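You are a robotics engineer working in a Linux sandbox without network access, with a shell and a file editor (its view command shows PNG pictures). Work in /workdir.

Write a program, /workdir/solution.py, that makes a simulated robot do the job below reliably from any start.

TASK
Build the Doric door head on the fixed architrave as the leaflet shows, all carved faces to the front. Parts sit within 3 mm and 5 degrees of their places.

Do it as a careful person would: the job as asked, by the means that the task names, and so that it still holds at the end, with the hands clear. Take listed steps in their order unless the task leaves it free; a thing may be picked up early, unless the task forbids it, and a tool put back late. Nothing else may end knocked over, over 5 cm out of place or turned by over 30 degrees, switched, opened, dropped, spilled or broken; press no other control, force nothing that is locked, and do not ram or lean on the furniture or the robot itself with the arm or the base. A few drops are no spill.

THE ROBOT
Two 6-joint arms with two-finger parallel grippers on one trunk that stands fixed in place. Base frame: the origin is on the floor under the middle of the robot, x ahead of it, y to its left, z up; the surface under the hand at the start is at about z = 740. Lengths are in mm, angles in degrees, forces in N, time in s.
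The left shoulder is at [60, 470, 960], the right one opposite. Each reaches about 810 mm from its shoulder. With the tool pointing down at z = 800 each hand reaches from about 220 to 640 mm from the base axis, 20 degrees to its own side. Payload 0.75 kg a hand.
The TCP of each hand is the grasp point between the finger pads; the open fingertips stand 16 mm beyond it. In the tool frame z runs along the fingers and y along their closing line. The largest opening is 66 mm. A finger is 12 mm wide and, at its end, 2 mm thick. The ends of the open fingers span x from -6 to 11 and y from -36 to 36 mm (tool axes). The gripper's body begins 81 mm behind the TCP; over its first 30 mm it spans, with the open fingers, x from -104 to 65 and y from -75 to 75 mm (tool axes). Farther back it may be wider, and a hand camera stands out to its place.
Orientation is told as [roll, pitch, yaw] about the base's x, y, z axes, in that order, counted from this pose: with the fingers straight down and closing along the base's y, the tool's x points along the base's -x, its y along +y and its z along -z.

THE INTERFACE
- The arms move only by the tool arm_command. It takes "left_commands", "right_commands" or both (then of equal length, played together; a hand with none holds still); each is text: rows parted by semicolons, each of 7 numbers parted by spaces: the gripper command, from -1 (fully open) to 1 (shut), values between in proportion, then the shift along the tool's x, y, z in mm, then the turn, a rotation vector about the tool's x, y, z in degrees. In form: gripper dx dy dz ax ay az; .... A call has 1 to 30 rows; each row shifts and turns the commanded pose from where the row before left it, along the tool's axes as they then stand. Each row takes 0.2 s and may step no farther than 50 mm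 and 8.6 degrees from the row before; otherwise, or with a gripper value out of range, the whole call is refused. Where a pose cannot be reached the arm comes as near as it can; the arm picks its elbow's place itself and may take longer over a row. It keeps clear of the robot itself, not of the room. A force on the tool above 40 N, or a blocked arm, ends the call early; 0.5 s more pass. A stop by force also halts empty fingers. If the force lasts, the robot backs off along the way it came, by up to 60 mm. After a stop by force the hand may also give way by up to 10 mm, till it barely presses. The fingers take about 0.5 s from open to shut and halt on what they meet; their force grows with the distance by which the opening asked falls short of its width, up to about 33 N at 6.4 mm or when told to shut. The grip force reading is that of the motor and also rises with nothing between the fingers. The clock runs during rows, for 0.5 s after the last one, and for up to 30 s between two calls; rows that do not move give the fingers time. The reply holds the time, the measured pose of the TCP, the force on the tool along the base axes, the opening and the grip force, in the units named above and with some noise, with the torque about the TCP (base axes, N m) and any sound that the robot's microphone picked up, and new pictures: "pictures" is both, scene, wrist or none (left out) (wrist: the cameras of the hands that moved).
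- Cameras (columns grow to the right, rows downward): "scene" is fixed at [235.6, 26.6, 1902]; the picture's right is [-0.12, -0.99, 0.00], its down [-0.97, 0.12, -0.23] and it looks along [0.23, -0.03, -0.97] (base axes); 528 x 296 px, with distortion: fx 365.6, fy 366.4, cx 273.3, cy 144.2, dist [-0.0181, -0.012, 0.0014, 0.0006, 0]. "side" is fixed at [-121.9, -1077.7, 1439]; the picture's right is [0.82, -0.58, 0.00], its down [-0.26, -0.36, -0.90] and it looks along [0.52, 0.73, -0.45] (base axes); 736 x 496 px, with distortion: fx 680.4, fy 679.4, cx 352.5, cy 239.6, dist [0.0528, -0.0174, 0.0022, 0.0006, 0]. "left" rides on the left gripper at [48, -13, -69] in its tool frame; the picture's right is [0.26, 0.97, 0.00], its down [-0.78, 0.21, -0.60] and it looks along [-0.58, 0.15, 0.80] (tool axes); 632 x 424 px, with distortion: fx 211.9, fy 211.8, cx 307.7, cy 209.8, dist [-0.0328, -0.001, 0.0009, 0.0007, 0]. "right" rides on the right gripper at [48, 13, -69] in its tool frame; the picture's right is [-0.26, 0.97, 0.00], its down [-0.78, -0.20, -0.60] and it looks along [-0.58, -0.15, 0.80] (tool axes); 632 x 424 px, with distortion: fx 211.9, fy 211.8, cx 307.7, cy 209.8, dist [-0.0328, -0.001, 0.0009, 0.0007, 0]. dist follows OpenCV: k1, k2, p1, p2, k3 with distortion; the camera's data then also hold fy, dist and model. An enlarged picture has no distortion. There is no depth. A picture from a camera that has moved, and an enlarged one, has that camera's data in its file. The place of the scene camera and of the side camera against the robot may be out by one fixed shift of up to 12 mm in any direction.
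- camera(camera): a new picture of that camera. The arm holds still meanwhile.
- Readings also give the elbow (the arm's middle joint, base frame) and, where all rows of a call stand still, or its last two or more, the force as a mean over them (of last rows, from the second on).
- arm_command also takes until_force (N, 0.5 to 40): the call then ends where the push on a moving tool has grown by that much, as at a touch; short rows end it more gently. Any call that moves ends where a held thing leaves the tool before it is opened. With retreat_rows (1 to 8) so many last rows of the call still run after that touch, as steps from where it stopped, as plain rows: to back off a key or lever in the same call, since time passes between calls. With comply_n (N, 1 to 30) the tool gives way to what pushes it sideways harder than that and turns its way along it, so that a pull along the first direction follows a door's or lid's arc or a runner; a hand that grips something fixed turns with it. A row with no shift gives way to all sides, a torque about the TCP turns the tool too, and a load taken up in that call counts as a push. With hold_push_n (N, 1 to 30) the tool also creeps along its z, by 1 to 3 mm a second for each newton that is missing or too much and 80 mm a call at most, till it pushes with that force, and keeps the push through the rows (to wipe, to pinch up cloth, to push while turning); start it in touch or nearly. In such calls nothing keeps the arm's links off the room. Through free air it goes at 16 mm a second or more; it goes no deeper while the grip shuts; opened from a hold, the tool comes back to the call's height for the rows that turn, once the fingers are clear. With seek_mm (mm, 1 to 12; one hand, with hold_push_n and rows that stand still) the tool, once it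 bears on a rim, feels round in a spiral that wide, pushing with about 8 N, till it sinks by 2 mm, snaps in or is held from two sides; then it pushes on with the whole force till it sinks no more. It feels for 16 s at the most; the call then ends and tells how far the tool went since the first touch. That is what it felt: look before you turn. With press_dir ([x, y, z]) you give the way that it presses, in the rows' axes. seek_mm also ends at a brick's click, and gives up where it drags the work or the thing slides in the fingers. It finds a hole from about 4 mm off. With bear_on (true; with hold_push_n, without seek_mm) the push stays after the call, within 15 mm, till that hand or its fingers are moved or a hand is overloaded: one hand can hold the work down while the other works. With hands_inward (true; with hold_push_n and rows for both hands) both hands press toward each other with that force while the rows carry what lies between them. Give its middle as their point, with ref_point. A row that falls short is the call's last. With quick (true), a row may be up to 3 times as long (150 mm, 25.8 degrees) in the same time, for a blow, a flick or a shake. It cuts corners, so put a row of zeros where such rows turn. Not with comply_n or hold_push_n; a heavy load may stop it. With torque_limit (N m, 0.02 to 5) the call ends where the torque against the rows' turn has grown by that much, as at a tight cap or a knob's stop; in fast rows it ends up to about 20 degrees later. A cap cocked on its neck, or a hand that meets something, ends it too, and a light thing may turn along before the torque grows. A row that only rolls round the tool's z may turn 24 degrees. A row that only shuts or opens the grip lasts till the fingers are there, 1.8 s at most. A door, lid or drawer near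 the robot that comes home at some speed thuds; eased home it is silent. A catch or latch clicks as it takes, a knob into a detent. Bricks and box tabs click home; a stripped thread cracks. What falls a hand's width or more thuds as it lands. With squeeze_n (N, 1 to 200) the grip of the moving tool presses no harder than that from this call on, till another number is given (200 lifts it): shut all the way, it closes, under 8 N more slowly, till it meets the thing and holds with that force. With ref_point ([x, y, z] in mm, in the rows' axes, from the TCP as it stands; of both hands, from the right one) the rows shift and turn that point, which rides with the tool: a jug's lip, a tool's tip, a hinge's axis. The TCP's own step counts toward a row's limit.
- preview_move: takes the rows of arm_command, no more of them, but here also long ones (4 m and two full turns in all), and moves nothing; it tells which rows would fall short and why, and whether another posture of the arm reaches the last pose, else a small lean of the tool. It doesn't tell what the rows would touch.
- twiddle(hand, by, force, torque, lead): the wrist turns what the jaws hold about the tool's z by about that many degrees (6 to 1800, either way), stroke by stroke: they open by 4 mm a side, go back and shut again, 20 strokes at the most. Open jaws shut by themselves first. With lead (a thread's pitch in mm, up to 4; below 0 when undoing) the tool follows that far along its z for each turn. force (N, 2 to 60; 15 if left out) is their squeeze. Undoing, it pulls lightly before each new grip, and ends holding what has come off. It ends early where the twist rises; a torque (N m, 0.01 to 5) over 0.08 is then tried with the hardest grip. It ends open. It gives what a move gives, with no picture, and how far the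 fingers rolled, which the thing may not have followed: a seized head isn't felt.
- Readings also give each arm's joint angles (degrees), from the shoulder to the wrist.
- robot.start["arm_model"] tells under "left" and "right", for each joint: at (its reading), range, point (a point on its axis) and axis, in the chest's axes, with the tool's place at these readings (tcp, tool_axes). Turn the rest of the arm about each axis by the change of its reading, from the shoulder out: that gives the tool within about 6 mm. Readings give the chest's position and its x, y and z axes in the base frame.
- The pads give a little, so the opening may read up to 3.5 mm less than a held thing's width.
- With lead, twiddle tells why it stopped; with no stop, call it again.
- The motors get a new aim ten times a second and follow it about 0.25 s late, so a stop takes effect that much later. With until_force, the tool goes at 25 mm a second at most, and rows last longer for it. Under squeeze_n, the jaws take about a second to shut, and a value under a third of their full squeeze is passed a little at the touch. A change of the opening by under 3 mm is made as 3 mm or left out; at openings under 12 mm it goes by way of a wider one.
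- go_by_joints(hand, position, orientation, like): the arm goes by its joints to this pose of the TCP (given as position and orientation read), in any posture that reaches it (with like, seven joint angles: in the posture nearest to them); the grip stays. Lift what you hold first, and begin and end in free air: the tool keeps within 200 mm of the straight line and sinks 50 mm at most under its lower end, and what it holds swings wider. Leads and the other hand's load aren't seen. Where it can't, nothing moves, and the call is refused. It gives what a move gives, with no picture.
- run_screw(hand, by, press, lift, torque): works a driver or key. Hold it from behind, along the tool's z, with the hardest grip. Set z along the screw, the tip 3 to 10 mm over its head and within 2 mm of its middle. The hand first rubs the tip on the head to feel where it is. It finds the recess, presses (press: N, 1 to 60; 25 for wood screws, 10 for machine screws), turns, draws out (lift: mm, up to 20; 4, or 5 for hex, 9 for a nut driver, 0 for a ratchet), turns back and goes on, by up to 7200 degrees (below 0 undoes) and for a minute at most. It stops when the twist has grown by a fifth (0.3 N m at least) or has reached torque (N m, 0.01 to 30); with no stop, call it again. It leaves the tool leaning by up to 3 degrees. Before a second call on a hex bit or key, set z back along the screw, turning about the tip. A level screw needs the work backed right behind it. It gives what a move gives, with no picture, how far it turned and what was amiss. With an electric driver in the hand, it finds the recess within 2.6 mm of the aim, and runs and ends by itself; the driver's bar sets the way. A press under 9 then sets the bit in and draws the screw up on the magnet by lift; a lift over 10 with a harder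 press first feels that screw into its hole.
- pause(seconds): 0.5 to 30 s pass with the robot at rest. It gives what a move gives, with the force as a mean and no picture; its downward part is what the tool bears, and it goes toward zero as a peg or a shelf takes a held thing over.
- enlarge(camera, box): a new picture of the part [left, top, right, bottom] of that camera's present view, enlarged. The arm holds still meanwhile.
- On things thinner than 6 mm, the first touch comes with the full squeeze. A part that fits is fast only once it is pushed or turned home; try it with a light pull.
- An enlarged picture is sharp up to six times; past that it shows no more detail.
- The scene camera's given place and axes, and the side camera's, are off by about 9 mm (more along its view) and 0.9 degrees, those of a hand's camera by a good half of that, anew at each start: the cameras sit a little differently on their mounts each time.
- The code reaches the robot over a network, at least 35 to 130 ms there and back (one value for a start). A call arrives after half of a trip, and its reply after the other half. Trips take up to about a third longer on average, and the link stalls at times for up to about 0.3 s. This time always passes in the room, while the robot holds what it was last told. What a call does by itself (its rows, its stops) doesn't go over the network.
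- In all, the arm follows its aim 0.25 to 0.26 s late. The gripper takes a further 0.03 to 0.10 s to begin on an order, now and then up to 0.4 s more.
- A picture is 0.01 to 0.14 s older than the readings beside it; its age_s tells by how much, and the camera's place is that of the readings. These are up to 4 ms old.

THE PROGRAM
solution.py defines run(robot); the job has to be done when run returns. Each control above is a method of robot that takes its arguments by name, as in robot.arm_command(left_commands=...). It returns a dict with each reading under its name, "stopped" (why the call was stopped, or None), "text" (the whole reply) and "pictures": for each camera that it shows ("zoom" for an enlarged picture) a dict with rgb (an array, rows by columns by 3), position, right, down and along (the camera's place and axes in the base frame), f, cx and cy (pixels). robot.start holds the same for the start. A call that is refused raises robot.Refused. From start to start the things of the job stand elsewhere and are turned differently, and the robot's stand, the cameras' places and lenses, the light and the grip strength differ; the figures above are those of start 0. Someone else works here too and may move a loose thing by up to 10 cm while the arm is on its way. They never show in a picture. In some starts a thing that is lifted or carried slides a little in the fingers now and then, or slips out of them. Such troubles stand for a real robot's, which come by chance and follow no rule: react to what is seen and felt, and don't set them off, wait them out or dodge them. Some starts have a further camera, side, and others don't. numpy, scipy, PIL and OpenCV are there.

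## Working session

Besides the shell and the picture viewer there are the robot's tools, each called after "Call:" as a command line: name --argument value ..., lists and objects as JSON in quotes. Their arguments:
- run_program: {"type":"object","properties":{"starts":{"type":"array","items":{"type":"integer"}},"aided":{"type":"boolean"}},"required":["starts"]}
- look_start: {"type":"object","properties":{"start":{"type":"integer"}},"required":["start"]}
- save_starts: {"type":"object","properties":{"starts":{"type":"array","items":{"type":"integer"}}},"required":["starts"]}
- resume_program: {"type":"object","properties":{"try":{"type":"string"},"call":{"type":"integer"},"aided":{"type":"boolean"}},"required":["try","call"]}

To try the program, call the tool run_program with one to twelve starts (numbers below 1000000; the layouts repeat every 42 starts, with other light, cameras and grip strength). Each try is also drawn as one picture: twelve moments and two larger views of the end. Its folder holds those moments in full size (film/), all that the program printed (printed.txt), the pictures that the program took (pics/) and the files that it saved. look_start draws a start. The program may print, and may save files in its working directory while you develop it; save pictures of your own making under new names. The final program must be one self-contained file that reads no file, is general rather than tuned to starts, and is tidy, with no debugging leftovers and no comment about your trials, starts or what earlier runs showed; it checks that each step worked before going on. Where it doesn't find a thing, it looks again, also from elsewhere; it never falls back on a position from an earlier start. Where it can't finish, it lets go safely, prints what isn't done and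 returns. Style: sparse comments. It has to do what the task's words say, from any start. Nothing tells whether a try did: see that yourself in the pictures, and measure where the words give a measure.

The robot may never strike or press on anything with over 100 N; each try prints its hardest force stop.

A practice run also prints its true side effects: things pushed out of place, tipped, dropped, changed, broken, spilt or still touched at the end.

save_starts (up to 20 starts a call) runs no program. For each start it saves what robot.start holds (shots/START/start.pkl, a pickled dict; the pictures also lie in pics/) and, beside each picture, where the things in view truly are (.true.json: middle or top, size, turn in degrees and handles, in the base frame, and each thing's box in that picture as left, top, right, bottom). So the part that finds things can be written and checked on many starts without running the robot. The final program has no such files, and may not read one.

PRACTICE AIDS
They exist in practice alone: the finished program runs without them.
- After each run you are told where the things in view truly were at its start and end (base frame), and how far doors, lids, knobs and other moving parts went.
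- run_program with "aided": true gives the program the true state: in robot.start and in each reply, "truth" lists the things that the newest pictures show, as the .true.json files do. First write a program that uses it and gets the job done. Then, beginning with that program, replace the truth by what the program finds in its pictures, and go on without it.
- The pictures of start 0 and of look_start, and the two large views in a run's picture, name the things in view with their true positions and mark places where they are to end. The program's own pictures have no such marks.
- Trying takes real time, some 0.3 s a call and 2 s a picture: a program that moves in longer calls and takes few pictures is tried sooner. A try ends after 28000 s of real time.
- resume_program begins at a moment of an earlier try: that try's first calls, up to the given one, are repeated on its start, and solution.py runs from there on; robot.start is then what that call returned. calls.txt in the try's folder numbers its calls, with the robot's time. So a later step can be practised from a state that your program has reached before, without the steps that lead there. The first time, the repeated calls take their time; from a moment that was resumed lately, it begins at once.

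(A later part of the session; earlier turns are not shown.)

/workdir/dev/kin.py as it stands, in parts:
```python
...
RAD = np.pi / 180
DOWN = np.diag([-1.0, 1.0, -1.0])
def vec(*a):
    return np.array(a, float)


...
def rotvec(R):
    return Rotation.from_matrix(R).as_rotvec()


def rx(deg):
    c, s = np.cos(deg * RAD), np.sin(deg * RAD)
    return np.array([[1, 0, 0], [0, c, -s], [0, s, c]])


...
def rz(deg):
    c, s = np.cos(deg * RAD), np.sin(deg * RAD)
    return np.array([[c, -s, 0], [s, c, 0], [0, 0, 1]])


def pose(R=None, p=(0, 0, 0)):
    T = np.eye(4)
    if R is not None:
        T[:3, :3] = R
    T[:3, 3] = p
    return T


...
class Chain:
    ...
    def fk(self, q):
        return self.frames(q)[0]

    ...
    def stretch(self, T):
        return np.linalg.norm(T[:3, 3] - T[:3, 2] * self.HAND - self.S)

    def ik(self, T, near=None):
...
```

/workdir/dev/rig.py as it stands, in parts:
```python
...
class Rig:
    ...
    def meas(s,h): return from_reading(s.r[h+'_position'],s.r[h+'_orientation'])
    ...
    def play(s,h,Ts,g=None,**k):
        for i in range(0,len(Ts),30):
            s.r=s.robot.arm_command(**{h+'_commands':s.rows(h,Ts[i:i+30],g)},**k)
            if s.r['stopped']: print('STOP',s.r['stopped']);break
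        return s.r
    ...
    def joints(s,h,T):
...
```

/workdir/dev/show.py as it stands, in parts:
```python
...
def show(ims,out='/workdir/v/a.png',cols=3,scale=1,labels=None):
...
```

```bash
cd /workdir; cat dev/dims.py dev/ba.py dev/rig.py dev/show.py; cat solution.py
```

```text
from vis import *
D=dict(
tw=26,tf=-19,tb=20,tc=-20,th=66,tcap=57,gw=4,gd=7,gy=0,ten_l=12,ten_w=6,ten_h=12,ten_c=1.5,ten_y=0,gl=8.67,glw=4,gld=3.5,
pw=30,pf=-13,pb=13,ph=65.5,pt=37,ptw=3.5,pc=.8,pr=23,pri=19,prh=5,prz=33,
dw=14,dd=17,dh=22.5,dn=5.5,dt=8.5,dl=11,dc=.8,
bl=205,bf=-21,bb=21,bh=36,sp=50,sn=6,st=9,sl=11.5,sz=13,pinx=145,piny=3,pinr=4,pinh=9,pinc=1.3,
al=215,af=-42,ab=42,ah=14,ac=1.,a2l=194,a2f=-20,a2b=20,a3l=198,a3f=-24,a3b=24,a3z=44,a3h=50,a3c=1.,pitch=112,ten_ay=0,reg_w=26,reg_z=40,reg_f=-23,
cl=212,cf=-28,cb=28,ch=16,cc=1.,cpx=130,cpy=0,
kl=225,kf=-29,kb=29,kh=22,e0=17,e2=14,e3=8.5,e4=3.5,e5=.6)
class N:
    def __init__(s,d): s.__dict__.update(d)
def tenon(p,x,y,z,m): return (box(x-p.ten_l,x+p.ten_l,y-p.ten_w,y+p.ten_w,z,z+p.ten_h,p.ten_c),m)
def pin(p,x,y,z): return (prism(circle(x,y,p.pinr),z,z+p.pinh,p.pinc),TAN)
def triglyph(p):
    w=p.tw;y=p.tf+p.gld;a=p.gy-p.gw;b=p.gy+p.gw
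    v=[box(-w,w,b,p.tb,0,p.th),box(-w+p.gd,w-p.gd,a,b,0,p.th),box(-w,w,y,a,0,p.th),box(-w,w,p.tc,y,p.tcap,p.th)]
    for x0,x1 in((-w,-p.gl),(-p.gl,p.gl),(p.gl,w)): v.append(prism([(x0,y),(x0+p.glw,p.tf),(x1-p.glw,p.tf),(x1,y)],0,p.tcap))
    return [(i,BRICK) for i in v]+[tenon(p,0,p.ten_y,p.th,BRICK)]
def panel(p):
    ring=np.vstack([np.insert(circle(0,p.prz,r,20),1,y,1) for r,y in((p.pr,p.pf),(p.pri+2,p.pf-p.prh))])
    return [(box(-p.pw,p.pw,p.pf,p.pb,0,p.ph,p.pc,p.pc),CREAM),(box(p.pw-1,p.pt,-p.ptw,p.ptw,0,p.ph,p.pc,p.pc),CREAM),(box(-p.pt,1-p.pw,-p.ptw,p.ptw,0,p.ph,p.pc,p.pc),CREAM),(ring,CREAM)]
def dentil(p):
    return [(box(-p.dw,p.dw,-p.dd,0,0,p.dh,p.dc,p.dc),WALNUT),(prism([(-p.dn+.3,-1),(p.dn-.3,-1),(p.dt,p.dl),(-p.dt,p.dl)],0,p.dh,p.dc,p.dc),WALNUT)]
def band(p):
    y=p.bf+p.sl;v=[box(-p.bl,p.bl,y,p.bb,0,p.bh),box(-p.bl,p.bl,p.bf,y,0,p.sz)]
    for i in range(9):
        a,b=(i-4.5)*p.sp,(i-3.5)*p.sp
        L=[(-p.bl,y),(-p.bl,p.bf)] if i==0 else [(a+p.st,y),(a+p.sn,p.bf)]
        R=[(p.bl,p.bf),(p.bl,y)] if i==8 else [(b-p.sn,p.bf),(b-p.st,y)]
        v.append(prism(L+R,p.sz,p.bh))
    return [(i,CREAM) for i in v]+[pin(p,s*p.pinx,p.piny,p.bh) for s in(-1,1)]
def architrave(p):
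    v=[(box(-p.al,p.al,p.af,p.ab,0,p.ah,p.ac),TAN),(box(-p.a2l,p.a2l,p.a2f,p.a2b,p.ah,p.a3z),CREAM),(box(-p.a3l,p.a3l,p.a3f,p.a3b,p.a3z,p.a3h,p.a3c),CREAM)]
    for i in range(4):
        x=(i-1.5)*p.pitch;v+=[tenon(p,x,p.ten_ay,p.a3h,TAN),(box(x-p.reg_w,x+p.reg_w,p.reg_f,p.a2f,p.reg_z,p.a3z),CREAM)]
    return v
def corona(p): return [(box(-p.cl,p.cl,p.cf,p.cb,0,p.ch,p.cc,p.cc),CREAM)]+[pin(p,s*p.cpx,p.cpy,p.ch) for s in(-1,1)]
def crown(p):
    zs=[0,4,8,12,16,20,p.kh];es=[p.e0,p.e0-.3,p.e2,p.e3,p.e4,p.e5,0]
    ring=[np.array([(x,y,z) for x in(-p.kl+e,p.kl-e) for y in(p.kf+e,p.kb)]) for z,e in zip(zs,es)]
    return [(np.vstack(ring[:2]),BRICK),(np.vstack(ring[1:3]),BRICK),(np.vstack(ring[2:]),BRICK)]
MAKE=dict(triglyph=triglyph,panel=panel,dentil=dentil,band=band,architrave=architrave,corona=corona,crown=crown)
def shapes(d): return {k:Shape(f(N(d))) for k,f in MAKE.items()}
def draw(pic,C,bodies,others=(),scale=1,col=(0,255,255),img=None,spacing=2.):
    im=cv2.resize(pic.rgb,None,fx=scale,fy=scale,interpolation=cv2.INTER_CUBIC) if img is None else img
    o=Outline(pic,C,bodies,others,spacing,3000)
    if len(o.who)==0: return im
    o.place(C,[b.T for b in bodies]);o.search(4);o.match(1.0)
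    for (u,v),f in zip((o.uv+.5)*scale-.5,o.fit): im[int(round(v)),int(round(u))]=(0,0,255) if f>.2 else (255,0,255)
    return im
import sys,time,pickle,json,glob;sys.path.insert(0,'/workdir/dev')
from dims import *;from show import show
from PIL import Image
np.set_printoptions(suppress=True,precision=2,linewidth=200)
def load_pics(d):
    out=[]
    for f in sorted(glob.glob(d+'/pics/*.json')):
        if 'true' in f: continue
        p=json.load(open(f));p['rgb']=np.array(Image.open(f[:-5]+'.png').convert('RGB'));p['name']=f;out.append(p)
    return out
def truth_bodies(S,i=0):
    th=json.load(open(f'/workdir/shots/{i}/pics/000_side.true.json'))['things'];B=[]
    for x in th:
        k=x['name'].split()[-1];T=pose(rz(x['yaw']),x['centre']);T=T@pose(None,-S[k].middle);T[2,3]=740;B.append(Body(k,S[k],T))
    return B
def finger_shape(s):
    v=[(x,s*y,z) for x,y,z in [(11,-1,18),(-5,-1,18),(11,4,18),(-5,4,18),(22,20,-32),(-26,20,-32),(22,3,-32),(-26,3,-32)]]
    w=[(x,s*y,z) for x,y,z in [(20,20,-30),(-26,20,-30),(20,3,-30),(-26,3,-30)]]+[(x,s*y,z) for x in(31,-30) for y in(4,29) for z in(-40,-56)]
    return Shape([(np.array(v,float),ROBOT),(np.array(w,float),ROBOT),(box(-20,22,min(s*4,s*29),max(s*4,s*29),-75,-50),ROBOT)],False)
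FS={s:finger_shape(s) for s in(-1,1)}
def fingers(T,g): return [Body('f',FS[s],T@pose(None,[0,s*g/2,0])) for s in(-1,1)]
from rig import Rig
class _R: start=pickle.load(open('/workdir/shots/0/start.pkl','rb'))
CAM=Rig(_R).cam
def bundle(G,Bs,D,fixed,sigmas,cshift=0.0,verbose=True):
    "G: list of [cam,pics,C]; Bs: list of [kind,T,prior T,prior W]"
    names=[k for k in D if k not in fixed];D0=dict(D)
    nc,nb=len(G),len(Bs);n=6*nc+6*nb+len(names)
    for sigma in sigmas:
        S=shapes(D);B=[Body(b[0],S[b[0]],b[1]) for b in Bs]
        dC={}
        for k,f in MAKE.items():
            for i,nm in enumerate(names):
                d=(np.vstack([v for v,_ in f(N({**D,nm:D[nm]+.01}))])-S[k].corners)/.01
                if np.abs(d).max()>1e-6: dC[k,i]=d
        H=np.zeros((n,n));g=np.zeros(n);sc=[]
        for ci,(cam,pics,C) in enumerate(G):
            oth=fingers(C@inv(CAM[cam]),70)+fingers(C@inv(CAM[cam]),62) if cam in CAM else []
            for p in pics:
                o=Outline(p,C,B,oth,3.,900)
                if len(o.who)==0: continue
                o.place(C,[b.T for b in B]);mmpx=o.Q[:,2]/p.f[0]
                s=max(sigma/np.median(mmpx),.7);s=min(s,6);o.search(int(2.5*s+2));d,w=o.match(s);sc.append(o.fit.mean())
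                w=w/s**2/4*np.where(mmpx>.6,.1,1)
                pull,X=o.pull()@C[:3,:3].T,apply(C,o.Q);J=np.zeros((len(d),n))
                J[:,6*ci:6*ci+6]=-np.c_[pull,np.cross(X-C[:3,3],pull)*RAD]
                for k in np.unique(o.who):
                    m=o.who==k;b=B[k];J[m,6*nc+6*k:6*nc+6*k+6]=np.c_[pull[m],np.cross(X[m]-b.T[:3,3],pull[m])*RAD]
                    e=b.shape.edge[o.index[m]];pl=pull[m]@b.T[:3,:3]
                    for (kk,i),dd in dC.items():
                        if kk==b.kind: J[m,6*nc+6*nb+i]=(pl*(dd[e[:,0].astype(int)]*(1-e[:,9:10])+dd[e[:,1].astype(int)]*e[:,9:10])).sum(1)
                H+=J.T@(J*w[:,None]);g+=J.T@(w*d)
            H[6*ci:6*ci+6,6*ci:6*ci+6]+=weights(3,1)
        for k,b in enumerate(Bs):
            a=6*nc+6*k;H[a:a+6,a:a+6]+=b[3];g[a:a+6]-=b[3]@offset(b[1],b[2],b[1][:3,3])
        for i,nm in enumerate(names): H[6*nc+6*nb+i,6*nc+6*nb+i]+=1/1.5**2
        d=np.linalg.solve(H,g)*1.3;sd=np.sqrt(np.diag(np.linalg.inv(H)))
        for ci in range(nc): G[ci][2]=nudge(G[ci][2],d[6*ci:6*ci+6],G[ci][2][:3,3])
        for k,b in enumerate(Bs): b[1]=nudge(b[1],d[6*nc+6*k:6*nc+6*k+6],b[1][:3,3])
        for i,nm in enumerate(names):
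            D[nm]+=d[6*nc+6*nb+i]
            if nm in('ten_c','pc','dc','pinc','ac','a3c','cc'): D[nm]=max(D[nm],.2)
    print('score %.3f'%np.mean(sc),' '.join('%s=%.2f(%.2f)'%(nm,D[nm],sd[6*nc+6*nb+i]) for i,nm in enumerate(names)))
import sys,time,pickle
sys.path.insert(0,'/workdir/dev')
from kin import *
np.set_printoptions(suppress=True,precision=2,linewidth=200)
def campose(p): return pose(np.array([p['right'],p['down'],p['along']]).T,p['position'])
class Rig:
    def __init__(s,robot):
        s.robot=robot;s.r=robot.start
        s.ch={'left':Chain([60,470,960]),'right':Chain([60,-470,960])}
        s.cmd={h:s.meas(h) for h in s.ch};s.grip={h:-1 for h in s.ch}
        s.cam={'left':pose(np.array([[.257,-.775,-.577],[.966,.206,.153],[0,-.597,.802]]),[47.8,-13,-69.1]),'right':pose(np.array([[-.257,-.775,-.577],[.966,-.206,-.153],[0,-.597,.802]]),[47.8,12.4,-69.8])}
        for h in s.cam:
            u,_,v=np.linalg.svd(s.cam[h][:3,:3]);s.cam[h][:3,:3]=u@v
        s.log=[]
    def meas(s,h): return from_reading(s.r[h+'_position'],s.r[h+'_orientation'])
    def rows(s,h,Ts,g=None):
        out=[];A=s.cmd[h]
        if g is not None: s.grip[h]=g
        for B in Ts:
            D=inv(A)@B;out.append('%.3f '%s.grip[h]+' '.join('%.4f'%x for x in [*D[:3,3],*(rotvec(D[:3,:3])/RAD)]));A=B
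        s.cmd[h]=A
        return ';'.join(out)
    def play(s,h,Ts,g=None,**k):
        for i in range(0,len(Ts),30):
            s.r=s.robot.arm_command(**{h+'_commands':s.rows(h,Ts[i:i+30],g)},**k)
            if s.r['stopped']: print('STOP',s.r['stopped']);break
        return s.r
    def line(s,h,T,step=35,turn=8,**k):
        d,a=gap(s.cmd[h],T);n=max(1,int(np.ceil(max(d/step,a/turn))))
        return s.play(h,[blend(s.cmd[h],T,(i+1)/n) for i in range(n)],**k)
    def joints(s,h,T):
        c=s.ch[h];q0=c.ik(s.cmd[h]);q1=c.ik(T)
        n=max(1,int(np.ceil(max(np.abs(q1-q0).max()/4,gap(s.cmd[h],T)[0]/30))))
        while True:
            Ts=[c.fk(q0+(q1-q0)*(i+1)/n) for i in range(n)]
            g=np.array([gap(a,b) for a,b in zip([s.cmd[h]]+Ts,Ts)]).max(0)
            if g[0]<45 and g[1]<8.4: break
            n+=1
        return s.play(h,Ts)
    def via(s,h,T,z=960):
        A=s.cmd[h]
        if A[2,3]<z-20: s.line(h,shifted(A,[0,0,min(z-A[2,3],90)]))
        up=shifted(T,[0,0,max(0,min(z-T[2,3],90))])
        s.joints(h,up);s.line(h,T)
    def lookpose(s,h,C,P):
        C=np.array(C,float);z=unit(np.array(P)-C);x0=unit(np.cross(z,[0.3,0.1,1]));best=None
        for a in range(0,360,10):
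            R=np.array([x0,np.cross(z,x0),z]).T@rz(a);T=pose(R,C)@inv(s.cam[h]);c=s.ch[h]
            if c.stretch(T)>595: continue
            q=c.ik(T)
            if (q<c.LOW).any() or (q>c.HIGH).any() or q[4]<15 or abs(q[3])>100: continue
            cost=(1+T[2,2])*100+abs(q[5])*.1+abs(q[3])*.1
            if best is None or cost<best[0]: best=(cost,T)
    def snap(s,cam,P=None,zoom=1,tag=''):
        if zoom==1: p=s.robot.camera(camera=cam)['pictures'][cam]
        else:
            p0=s.robot.start['pictures'][cam];C=s.meas(cam)@s.cam[cam] if cam in s.cam else campose(p0)
            q=apply(inv(C),np.array(P,float));u=q[0]/q[2]*p0['f']+p0['cx'];v=q[1]/q[2]*p0['f']+p0['cy']
            H,W=p0['rgb'].shape[:2];w,h=W/zoom/2,H/zoom/2;u=np.clip(u,w,W-w);v=np.clip(v,h,H-h)
            p=s.robot.enlarge(camera=cam,box=[int(u-w),int(v-h),int(u+w),int(v+h)])['pictures']['zoom']
        s.log.append(dict(cam=cam,tag=tag,pic=p,r={k:v for k,v in s.r.items() if k not in('pictures','text')},cmd=dict(s.cmd)))
        return p
    def save(s): pickle.dump(s.log,open('log.pkl','wb'))
import sys,pickle,numpy as np,cv2
from PIL import Image
def show(ims,out='/workdir/v/a.png',cols=3,scale=1,labels=None):
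    w=max(i.shape[1] for i in ims);h=max(i.shape[0] for i in ims);rows=(len(ims)+cols-1)//cols
    M=np.zeros((h*rows,w*cols,3),np.uint8)
    for k,i in enumerate(ims):
        i=np.ascontiguousarray(i).copy()
        if labels: cv2.putText(i,str(labels[k]),(5,18),0,0.55,(255,255,0),2)
        M[(k//cols)*h:(k//cols)*h+i.shape[0],(k%cols)*w:(k%cols)*w+i.shape[1]]=i
    if scale!=1: M=cv2.resize(M,None,fx=scale,fy=scale,interpolation=cv2.INTER_CUBIC if scale>1 else cv2.INTER_AREA)
    Image.fromarray(M).save(out)
if __name__=='__main__':
    L=pickle.load(open(sys.argv[1],'rb'));idx=eval(sys.argv[2])
    show([L[i]['pic']['rgb'] for i in idx],sys.argv[3],int(sys.argv[4]),float(sys.argv[5]),[f"{i} {L[i]['tag']}" for i in idx])
import sys;sys.path.insert(0,'/workdir/dev')
from rig import *
def run(robot):
    g=Rig(robot);t0=time.time()
    side=campose(robot.start['pictures']['side'])
    P=vec(420,-330,1000);d=unit(side[:3,3]-P);h=unit(d*[1,1,0]);z=unit(np.cross(np.cross(d,[0,0,-1.]),d))
    for name,x in(('x',d),('y',np.cross(z,d))):
        T=pose(np.array([x,np.cross(z,x),z]).T,P);print(g.ch['right'].ik(T),g.ch['right'].stretch(T))
        g.joints('right',T)
        for gr in(-1,1):
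            g.play('right',[T]*4,gr);print(g.r['right_finger_gap'],g.r['right_gripper_force'])
            g.snap('side',P-z*90,2,'grip'+name);g.snap('side',P-z*45,4,'grip'+name)
    for gr in np.linspace(1,-1,9):
        g.play('right',[T]*4,gr);print(gr,g.r['right_finger_gap']);g.snap('right',tag='fing')
    L=g.lookpose('left',[330,60,830],[420,-60,900]);print(L)
    T=pose(rz(90)@DOWN,[420,-445,880]);g.joints('right',T);g.line('right',shifted(T,[0,0,-85]),step=20)
    g.snap('right',tag='pre');g.play('right',[g.cmd['right']]*5,1);print('gap',g.r['right_finger_gap'],g.r['right_gripper_force'],g.r['right_position'])
    g.snap('right',tag='held');g.line('right',shifted(T,[0,0,40]));print('gap',g.r['right_finger_gap'],g.r['right_wrist_force'])
    T=pose(rz(90)@ry(-90)@rz(0)@DOWN,[450,-80,960]);print(g.ch['right'].ik(T),g.ch['right'].stretch(T))
    g.joints('right',pose(rz(90)@DOWN,[420,-300,960]));g.joints('right',T);g.snap('right',tag='held');Q=apply(T,vec(0,0,52))
    for off in([0,0,150],[40,20,150],[-40,-30,150]):
        C=apply(T,vec(0,0,52)+off);L=g.lookpose('left',C,Q)
        if L is None: print('no');continue
        g.joints('left',L);g.snap('left',Q,2.5,'under')
    g.save()
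```

View /workdir/start0/pics/000_side.png

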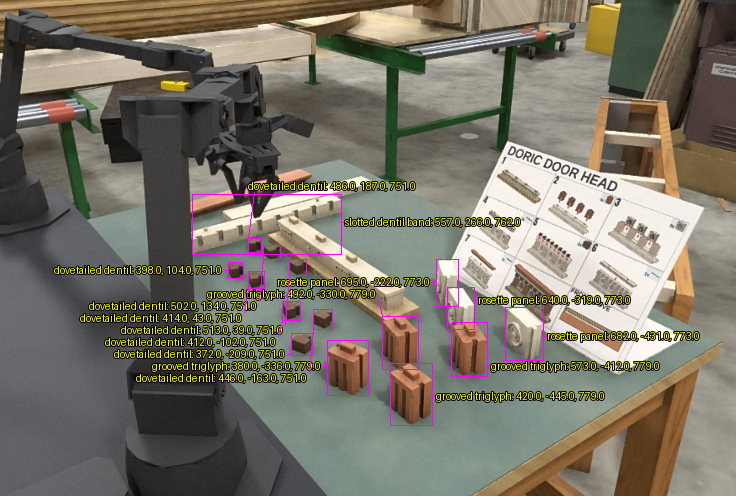

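```bash
cd /workdir; python3 -c "
import sys;sys.path.insert(0,'dev')
from show import *
ims=[pickle.load(open(f'shots/{i}/start.pkl','rb'))['pictures']['scene']['rgb'] for i in range(12)]
print([i.shape for i in ims])
show(ims,'v/a.png',3,1,list(range(12)))
D=pickle.load(open('dev/ba2.pkl','rb'));print(type(D),len(D));
for x in D:
    if isinstance(x,dict): print({k:round(float(v),2) for k,v in x.items()})
"
```

```text
[(296, 528, 3), (296, 528, 3), (296, 528, 3), (296, 528, 3), (296, 528, 3), (296, 528, 3), (296, 528, 3), (296, 528, 3), (296, 528, 3), (296, 528, 3), (296, 528, 3), (296, 528, 3)]
<class 'tuple'> 3
{'tw': 26.0, 'tf': -20.01, 'tb': 20.02, 'tc': -19.99, 'th': 65.41, 'tcap': 55.74, 'gw': 4.24, 'gd': 6.32, 'gy': 0.0, 'ten_l': 11.96, 'ten_w': 5.99, 'ten_h': 12.32, 'ten_c': 1.49, 'ten_y': 0.06, 'gl': 8.71, 'glw': 4.15, 'gld': 4.1, 'pw': 30.52, 'pf': -11.01, 'pb': 17.18, 'ph': 63.9, 'pt': 36.85, 'ptw': 3.95, 'pc': 0.2, 'pr': 22.34, 'pri': 17.83, 'prh': 4.82, 'prz': 31.93, 'dw': 14.08, 'dd': 17.78, 'dh': 21.33, 'dn': 5.51, 'dt': 8.56, 'dl': 9.67, 'dc': 0.2, 'bl': 205.0, 'bf': -20.99, 'bb': 21.0, 'bh': 34.68, 'sp': 49.98, 'sn': 5.91, 'st': 9.03, 'sl': 9.91, 'sz': 12.12, 'pinx': 149.89, 'piny': 3.05, 'pinr': 4.0, 'pinh': 9.18, 'pinc': 1.44, 'al': 225.07, 'af': -40.36, 'ab': 39.89, 'ah': 16.58, 'ac': 0.2, 'a2l': 199.12, 'a2f': -19.25, 'a2b': 20.79, 'a3l': 203.88, 'a3f': -25.18, 'a3b': 19.79, 'a3z': 50.74, 'a3h': 56.95, 'a3c': 0.2, 'pitch': 113.96, 'ten_ay': 0.0, 'reg_w': 25.6, 'reg_z': 48.28, 'reg_f': -22.5, 'cl': 212.51, 'cf': -29.85, 'cb': 28.0, 'ch': 16.31, 'cc': 0.2, 'cpx': 125.33, 'cpy': -1.2, 'kl': 226.49, 'kf': -28.77, 'kb': 29.0, 'kh': 24.73, 'e0': 12.81, 'e2': 14.95, 'e3': 12.47, 'e4': 2.86, 'e5': -0.25}
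```

View /workdir/v/a.png

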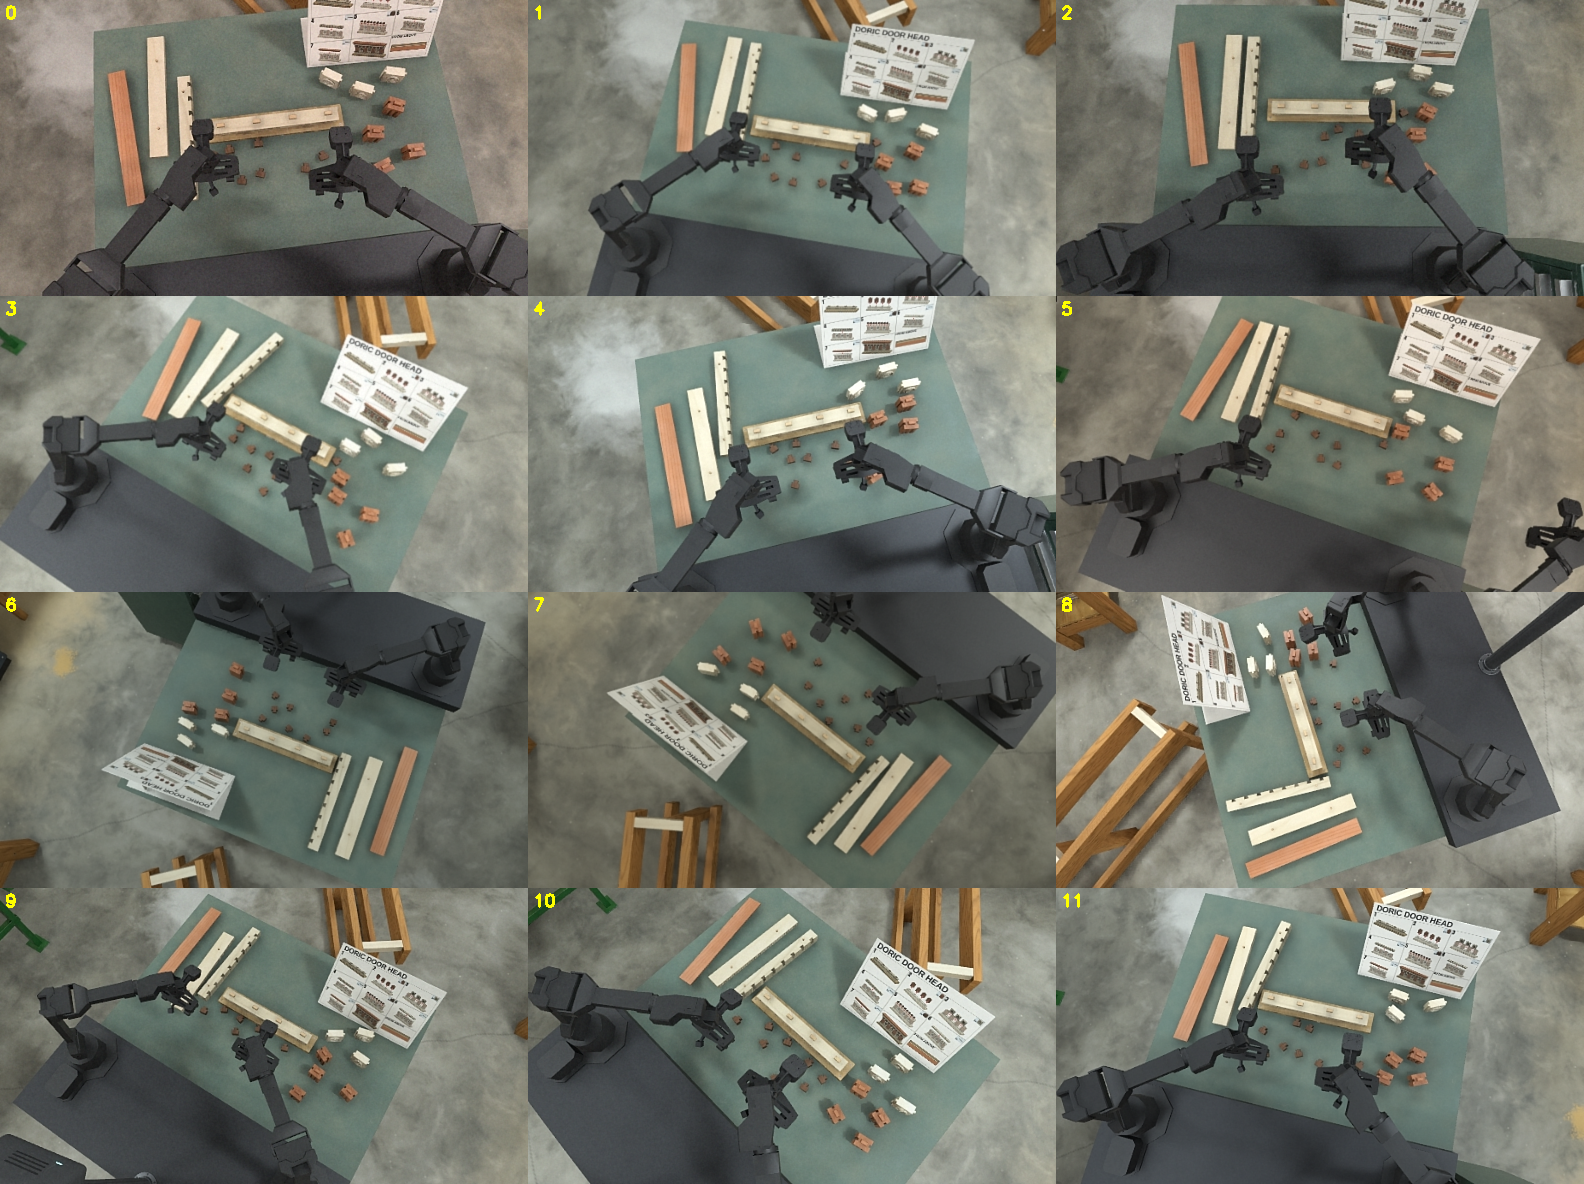

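```bash
cd /workdir; cat > solution.py <<'EOF'
import sys;sys.path.insert(0,'/workdir/dev')
from rig import *
def run(robot):
    g=Rig(robot);h='right';c=g.ch[h];L=[]
    T=pose(rx(35)@rz(90)@DOWN,[540,-140,960]);q0=c.ik(T);print(q0,c.stretch(T))
    g.joints(h,T)
    def rec(tag,u):
        r=g.r;L.append(dict(tag=tag,u=u.copy(),q=np.array(r[h+'_joint angles']),T=g.meas(h),F=r[h+'_wrist_force'],M=r[h+'_moment'],t=r['t'],Fm=r.get(h+'_mean force')))
    def go(tag,us):
        g.play(h,[c.fk(u) for u in us]);rec(tag,us[-1])
    rec('start',q0);print(g.r['text'])
    b=vec(.25,.8,.4,.3,.2,.3)
    for s in [1,2,3,4,4,4,3.5,3,2.5,2,1.5,1,.5,0,-.5,-1,-1,0,1,2]:
        go('stair',[q0+b*s*vec(1,-1,1,1,1,1)])
    u=L[-1]['u']
    for p in (1,2,5,10):
        g.r=robot.pause(seconds=p);rec('pause',u)
    rng=np.random.default_rng(0)
    for hold,amp,n in((1,2.5,12),(1,4,12),(2,2,8),(2,3,10)):
        for k in range(5):
            u=q0+rng.normal(size=6)*.7
            go('dither %d %g'%(hold,amp),[u]*2+[u+b*vec(1,-1,1,1,1,1)*amp*(1-i/n)*(-1)**i for i in range(n) for _ in range(hold)]+[u])
    pickle.dump(L,open('log.pkl','wb'))
EOF
cat > /tmp/b.py <<'EOF'
import sys;sys.path.insert(0,'/workdir/dev')
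from ba import *
G,Bs,D=sorted(pickle.load(open('/workdir/dev/ba2.pkl','rb')),key=lambda x:(isinstance(x,dict),-len(x)))
print(len(G),len(Bs),[ (g[0],len(g[1])) for g in G])
for b in Bs: print(b[0],b[1][:3,3],rotvec(b[1][:3,:3])/RAD)
L=pickle.load(open('/workdir/runs/005_start0/log.pkl','rb'));print(len(L),L[0]['r'])
EOF
python3 /tmp/b.py
```

```text
25 19 [('side', 9), ('scene', 6), ('right', 2), ('right', 2), ('right', 2), ('right', 2), ('right', 2), ('right', 2), ('right', 2), ('right', 2), ('right', 2), ('right', 2), ('right', 2), ('right', 2), ('left', 2), ('left', 2), ('left', 2), ('left', 2), ('left', 2), ('left', 2), ('left', 2), ('left', 2), ('left', 2), ('left', 2), ('left', 2)]
triglyph [ 380.56 -336.78  740.  ] [ -0.    -0.   -71.26]
triglyph [ 420.36 -445.78  740.  ] [  0.    -0.   -89.55]
triglyph [ 492.42 -330.17  740.  ] [  -0.      0.   -100.16]
triglyph [ 573.42 -412.42  740.  ] [  -0.     -0.   -113.36]
panel [ 694.64 -221.86  740.  ] [   0.     -0.   -123.78]
panel [ 639.61 -318.18  740.  ] [   0.      0.   -114.64]
panel [ 682.74 -430.58  740.  ] [   0.     -0.   -104.38]
band [556.82 265.51 740.  ] [ 0.    0.   -0.91]
dentil [488.7  184.61 740.  ] [   0.      0.   -119.89]
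dentil [401.33 102.54 740.  ] [   0.      0.   -102.33]
dentil [505.43 134.21 740.  ] [ -0.     0.   -87.86]
dentil [516.68  38.97 740.  ] [ -0.     0.   -90.22]
dentil [417.15  41.55 740.  ] [   0.      0.   -108.33]
dentil [ 416.39 -102.86  740.  ] [   0.      0.   -102.47]
dentil [ 449.47 -161.62  740.  ] [ -0.    0.  -74.4]
dentil [ 376.   -207.76  740.  ] [ -0.    -0.   -67.11]
architrave [569.86 -20.24 740.  ] [ -0.     0.   -89.88]
corona [715.66 359.41 740.  ] [ 0.01 -0.   -1.07]
crown [584.35 462.89 740.  ] [-0.01 -0.    6.75]
58 {'stopped': None, 't': 4.3, 'left_position': [385.7, 159.3, 978.6], 'left_orientation': [0.7, 0.6, -0.2], 'left_wrist_force': [-0.5, -0.5, -0.2], 'left_moment': [-0.09, 0.03, 0.0], 'left_finger_gap': 65.9, 'left_gripper_force': 0.1, 'left_joint angles': [43.7, 19.6, 0.0, 78.9, -0.1, 82.4, 43.5], 'left_elbow': [173.0, 361.9, 1222.9], 'right_position': [362.2, -418.5, 847.3], 'right_orientation': [3.6, -13.6, -11.8], 'right_wrist_force': [1.8, -0.2, 3.3], 'right_moment': [-0.01, 0.15, -0.02], 'right_finger_gap': 65.9, 'right_gripper_force': 0.1, 'right_joint angles': [10.9, -0.9, 0.0, 138.1, -3.9, 29.0, 25.3], 'right_elbow': [113.9, -460.1, 1261.1], "right joints allow a turn about the tool's z of": [150.0, -200.0], 'chest position': [-0.2, -0.0, 959.9], 'chest axes': [[1.0, 0.0, 0.0], [0.0, 1.0, 0.0], [0.0, 0.0, 1.0]]}
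```

Call:
run_program --starts '[0,1]'

```text
start 0: the program crashed; ended at 62 s after 32 calls; force stops 0; side effects: none; picture: runs/007_start0/film.png
truly, at the start (base frame, mm): grooved triglyph middle [380.0, -336.0, 779.0], turned -71.0 degrees; grooved triglyph middle [420.0, -445.0, 779.0], turned -90.0 degrees; grooved triglyph middle [492.0, -330.0, 779.0], turned -100.0 degrees; grooved triglyph middle [573.0, -412.0, 779.0], turned -114.0 degrees; rosette panel middle [695.0, -222.0, 773.0], turned -124.0 degrees; rosette panel middle [640.0, -319.0, 773.0], turned -115.0 degrees; rosette panel middle [682.0, -431.0, 773.0], turned -105.0 degrees; slotted dentil band middle [557.0, 266.0, 762.0], turned -1.0 degrees; dovetailed dentil middle [486.0, 187.0, 751.0], turned -120.0 degrees; dovetailed dentil middle [398.0, 104.0, 751.0], turned -102.0 degrees; dovetailed dentil middle [502.0, 134.0, 751.0], turned -88.0 degrees; dovetailed dentil middle [513.0, 39.0, 751.0], turned -90.0 degrees; dovetailed dentil middle [414.0, 43.0, 751.0], turned -108.0 degrees; dovetailed dentil middle [412.0, -102.0, 751.0], turned -102.0 degrees; dovetailed dentil middle [446.0, -163.0, 751.0], turned -74.0 degrees; dovetailed dentil middle [372.0, -209.0, 751.0], turned -67.0 degrees
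truly, at the end (base frame, mm): grooved triglyph middle [380.0, -336.0, 779.0], turned -71.0 degrees; grooved triglyph middle [420.0, -445.0, 779.0], turned -90.0 degrees; grooved triglyph middle [492.0, -330.0, 779.0], turned -100.0 degrees; grooved triglyph middle [573.0, -412.0, 779.0], turned -114.0 degrees; rosette panel middle [695.0, -222.0, 773.0], turned -124.0 degrees; rosette panel middle [640.0, -319.0, 773.0], turned -115.0 degrees; rosette panel middle [682.0, -431.0, 773.0], turned -105.0 degrees; slotted dentil band middle [557.0, 266.0, 762.0], turned -1.0 degrees; dovetailed dentil middle [486.0, 187.0, 751.0], turned -120.0 degrees; dovetailed dentil middle [398.0, 104.0, 751.0], turned -102.0 degrees; dovetailed dentil middle [502.0, 134.0, 751.0], turned -88.0 degrees; dovetailed dentil middle [513.0, 39.0, 751.0], turned -90.0 degrees; dovetailed dentil middle [414.0, 43.0, 751.0], turned -108.0 degrees; dovetailed dentil middle [412.0, -102.0, 751.0], turned -102.0 degrees; dovetailed dentil middle [446.0, -163.0, 751.0], turned -74.0 degrees; dovetailed dentil middle [372.0, -209.0, 751.0], turned -67.0 degrees
[ 24.17  37.08  60.49  33.82  70.07 -74.14] 550.9823668104628
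t: 7.6
left_position: [385.7, 159.3, 978.5]
left_orientation: [0.7, 0.6, -0.2]
left_wrist_force: [-0.6, -0.4, -0.2]
left_moment: [-0.08, 0.04, 0.0]
left_finger_gap: 65.9
left_gripper_force: 0.1
left_joint angles: [43.7, 19.6, 0.0, 78.9, -0.1, 82.4, 43.5]
left_elbow: [173.0, 361.9, 1222.9]
right_position: [537.7, -140.2, 959.7]
right_orientation: [0.8, -34.9, 89.5]
right_wrist_force: [-8.5, -4.7, -0.2]
right_moment: [-0.16, 0.13, 0.14]
right_finger_gap: 65.9
right_gripper_force: 0.1
right_joint angles: [24.2, 37.1, 0.0, 60.4, 33.8, 70.6, -73.8]
right_elbow: [268.9, -376.1, 1163.1]
right joints allow a turn about the tool's z of: [250.0, -100.0]
chest position: [-0.2, -0.0, 959.9]
chest axes: [[1.0, 0.0, 0.0], [0.0, 1.0, 0.0], [0.0, 0.0, 1.0]]
Traceback (most recent call last):
  File "solution.py", line 22, in run
    go('dither %d %g'%(hold,amp),[u]*2+[u+b*vec(1,-1,1,1,1,1)*amp*(1-i/n)*(-1)**i for i in range(n) for _ in range(hold)]+[u])
    ~~^^^^^^^^^^^^^^^^^^^^^^^^^^^^^^^^^^^^^^^^^^^^^^^^^^^^^^^^^^^^^^^^^^^^^^^^^^^^^^^^^^^^^^^^^^^^^^^^^^^^^^^^^^^^^^^^^^^^^^^^
  File "solution.py", line 10, in go
    g.play(h,[c.fk(u) for u in us]);rec(tag,us[-1])
    ~~~~~~^^^^^^^^^^^^^^^^^^^^^^^^^
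  File "/workdir/dev/rig.py", line 25, in play
    s.r=s.robot.arm_command(**{h+'_commands':s.rows(h,Ts[i:i+30],g)},**k)
        ~~~~~~~~~~~~~~~~~~~^^^^^^^^^^^^^^^^^^^^^^^^^^^^^^^^^^^^^^^^^^^^^^
Refused: row 4 steps farther than a row can; nothing moved

start 1: the program crashed; ended at 62 s after 32 calls; force stops 0; side effects: none; picture: runs/007_start1/film.png
truly, at the start (base frame, mm): grooved triglyph middle [406.0, -343.0, 779.0], turned -90.0 degrees; grooved triglyph middle [424.0, -435.0, 779.0], turned -100.0 degrees; grooved triglyph middle [499.0, -303.0, 779.0], turned -105.0 degrees; grooved triglyph middle [558.0, -408.0, 779.0], turned -108.0 degrees; rosette panel middle [677.0, -221.0, 773.0], turned -110.0 degrees; rosette panel middle [640.0, -450.0, 773.0], turned -103.0 degrees; rosette panel middle [687.0, -329.0, 773.0], turned -70.0 degrees; slotted dentil band middle [703.0, 250.0, 762.0], turned 1.0 degrees; dovetailed dentil middle [385.0, 85.0, 751.0], turned -56.0 degrees; dovetailed dentil middle [379.0, 13.0, 751.0], turned -97.0 degrees; dovetailed dentil middle [452.0, 131.0, 751.0], turned -78.0 degrees; dovetailed dentil middle [505.0, 100.0, 751.0], turned -76.0 degrees; dovetailed dentil middle [475.0, 17.0, 751.0], turned -96.0 degrees; dovetailed dentil middle [393.0, -91.0, 751.0], turned -50.0 degrees; dovetailed dentil middle [475.0, -165.0, 751.0], turned -116.0 degrees; dovetailed dentil middle [579.0, -271.0, 751.0], turned -56.0 degrees
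truly, at the end (base frame, mm): grooved triglyph middle [406.0, -343.0, 779.0], turned -90.0 degrees; grooved triglyph middle [424.0, -435.0, 779.0], turned -100.0 degrees; grooved triglyph middle [499.0, -303.0, 779.0], turned -105.0 degrees; grooved triglyph middle [558.0, -408.0, 779.0], turned -108.0 degrees; rosette panel middle [677.0, -221.0, 773.0], turned -110.0 degrees; rosette panel middle [640.0, -450.0, 773.0], turned -103.0 degrees; rosette panel middle [687.0, -329.0, 773.0], turned -70.0 degrees; slotted dentil band middle [703.0, 250.0, 762.0], turned 1.0 degrees; dovetailed dentil middle [385.0, 85.0, 751.0], turned -56.0 degrees; dovetailed dentil middle [379.0, 13.0, 751.0], turned -97.0 degrees; dovetailed dentil middle [452.0, 131.0, 751.0], turned -78.0 degrees; dovetailed dentil middle [505.0, 100.0, 751.0], turned -76.0 degrees; dovetailed dentil middle [475.0, 17.0, 751.0], turned -96.0 degrees; dovetailed dentil middle [393.0, -91.0, 751.0], turned -50.0 degrees; dovetailed dentil middle [475.0, -165.0, 751.0], turned -116.0 degrees; dovetailed dentil middle [579.0, -271.0, 751.0], turned -56.0 degrees
[ 24.17  37.08  60.49  33.82  70.07 -74.14] 550.9823668104628
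t: 7.4
left_position: [375.6, 181.5, 978.9]
left_orientation: [0.6, 0.6, -0.1]
left_wrist_force: [-0.2, -1.2, 0.1]
left_moment: [0.07, 0.03, -0.02]
left_finger_gap: 66.0
left_gripper_force: 0.0
left_joint angles: [42.4, 15.1, 0.0, 85.5, 0.0, 80.2, 42.2]
left_elbow: [160.0, 378.0, 1234.0]
right_position: [537.0, -139.7, 958.6]
right_orientation: [0.6, -34.9, 89.6]
right_wrist_force: [-8.6, -3.6, -2.2]
right_moment: [-0.09, 0.06, 0.06]
right_finger_gap: 66.0
right_gripper_force: 0.0
right_joint angles: [24.3, 36.8, 0.0, 61.2, 33.8, 70.0, -73.9]
right_elbow: [267.0, -376.0, 1163.8]
right joints allow a turn about the tool's z of: [250.0, -100.0]
chest position: [-0.1, -0.1, 960.0]
chest axes: [[1.0, 0.0, 0.0], [0.0, 1.0, 0.0], [0.0, 0.0, 1.0]]
Traceback (most recent call last):
  File "solution.py", line 22, in run
    go('dither %d %g'%(hold,amp),[u]*2+[u+b*vec(1,-1,1,1,1,1)*amp*(1-i/n)*(-1)**i for i in range(n) for _ in range(hold)]+[u])
    ~~^^^^^^^^^^^^^^^^^^^^^^^^^^^^^^^^^^^^^^^^^^^^^^^^^^^^^^^^^^^^^^^^^^^^^^^^^^^^^^^^^^^^^^^^^^^^^^^^^^^^^^^^^^^^^^^^^^^^^^^^
  File "solution.py", line 10, in go
    g.play(h,[c.fk(u) for u in us]);rec(tag,us[-1])
    ~~~~~~^^^^^^^^^^^^^^^^^^^^^^^^^
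  File "/workdir/dev/rig.py", line 25, in play
    s.r=s.robot.arm_command(**{h+'_commands':s.rows(h,Ts[i:i+30],g)},**k)
        ~~~~~~~~~~~~~~~~~~~^^^^^^^^^^^^^^^^^^^^^^^^^^^^^^^^^^^^^^^^^^^^^^
Refused: row 4 steps farther than a row can; nothing moved
```

```bash
cd /workdir; python3 - <<'EOF'
s=open('solution.py').read()
s=s.replace("((1,2.5,12),(1,4,12),(2,2,8),(2,3,10))","((1,2.0,12),(2,1.5,8),(2,2.0,12),(1,0,2))").replace(";print(g.r['text'])","")
s=s.replace("rec(tag,us[-1])","rec(tag,us[-1]);pickle.dump(L,open('log.pkl','wb'))")
open('solution.py','w').write(s)
EOF
```

```text
(no output)
```

Call:
run_program --starts '[0]'

```text
start 0: the program ran to its end; ended at 122 s after 46 calls; force stops 0; side effects: none; picture: runs/008_start0/film.png
truly, at the start (base frame, mm): grooved triglyph middle [380.0, -336.0, 779.0], turned -71.0 degrees; grooved triglyph middle [420.0, -445.0, 779.0], turned -90.0 degrees; grooved triglyph middle [492.0, -330.0, 779.0], turned -100.0 degrees; grooved triglyph middle [573.0, -412.0, 779.0], turned -114.0 degrees; rosette panel middle [695.0, -222.0, 773.0], turned -124.0 degrees; rosette panel middle [640.0, -319.0, 773.0], turned -115.0 degrees; rosette panel middle [682.0, -431.0, 773.0], turned -105.0 degrees; slotted dentil band middle [557.0, 266.0, 762.0], turned -1.0 degrees; dovetailed dentil middle [486.0, 187.0, 751.0], turned -120.0 degrees; dovetailed dentil middle [398.0, 104.0, 751.0], turned -102.0 degrees; dovetailed dentil middle [502.0, 134.0, 751.0], turned -88.0 degrees; dovetailed dentil middle [513.0, 39.0, 751.0], turned -90.0 degrees; dovetailed dentil middle [414.0, 43.0, 751.0], turned -108.0 degrees; dovetailed dentil middle [412.0, -102.0, 751.0], turned -102.0 degrees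; dovetailed dentil middle [446.0, -163.0, 751.0], turned -74.0 degrees; dovetailed dentil middle [372.0, -209.0, 751.0], turned -67.0 degrees
truly, at the end (base frame, mm): grooved triglyph middle [380.0, -336.0, 779.0], turned -71.0 degrees; grooved triglyph middle [420.0, -445.0, 779.0], turned -90.0 degrees; grooved triglyph middle [492.0, -330.0, 779.0], turned -100.0 degrees; grooved triglyph middle [573.0, -412.0, 779.0], turned -114.0 degrees; rosette panel middle [695.0, -222.0, 773.0], turned -124.0 degrees; rosette panel middle [640.0, -319.0, 773.0], turned -115.0 degrees; rosette panel middle [682.0, -431.0, 773.0], turned -105.0 degrees; slotted dentil band middle [557.0, 266.0, 762.0], turned -1.0 degrees; dovetailed dentil middle [486.0, 187.0, 751.0], turned -120.0 degrees; dovetailed dentil middle [398.0, 104.0, 751.0], turned -102.0 degrees; dovetailed dentil middle [502.0, 134.0, 751.0], turned -88.0 degrees; dovetailed dentil middle [513.0, 39.0, 751.0], turned -90.0 degrees; dovetailed dentil middle [414.0, 43.0, 751.0], turned -108.0 degrees; dovetailed dentil middle [412.0, -102.0, 751.0], turned -102.0 degrees; dovetailed dentil middle [446.0, -163.0, 751.0], turned -74.0 degrees; dovetailed dentil middle [372.0, -209.0, 751.0], turned -67.0 degrees
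[ 24.17  37.08  60.49  33.82  70.07 -74.14] 550.9823668104628
```

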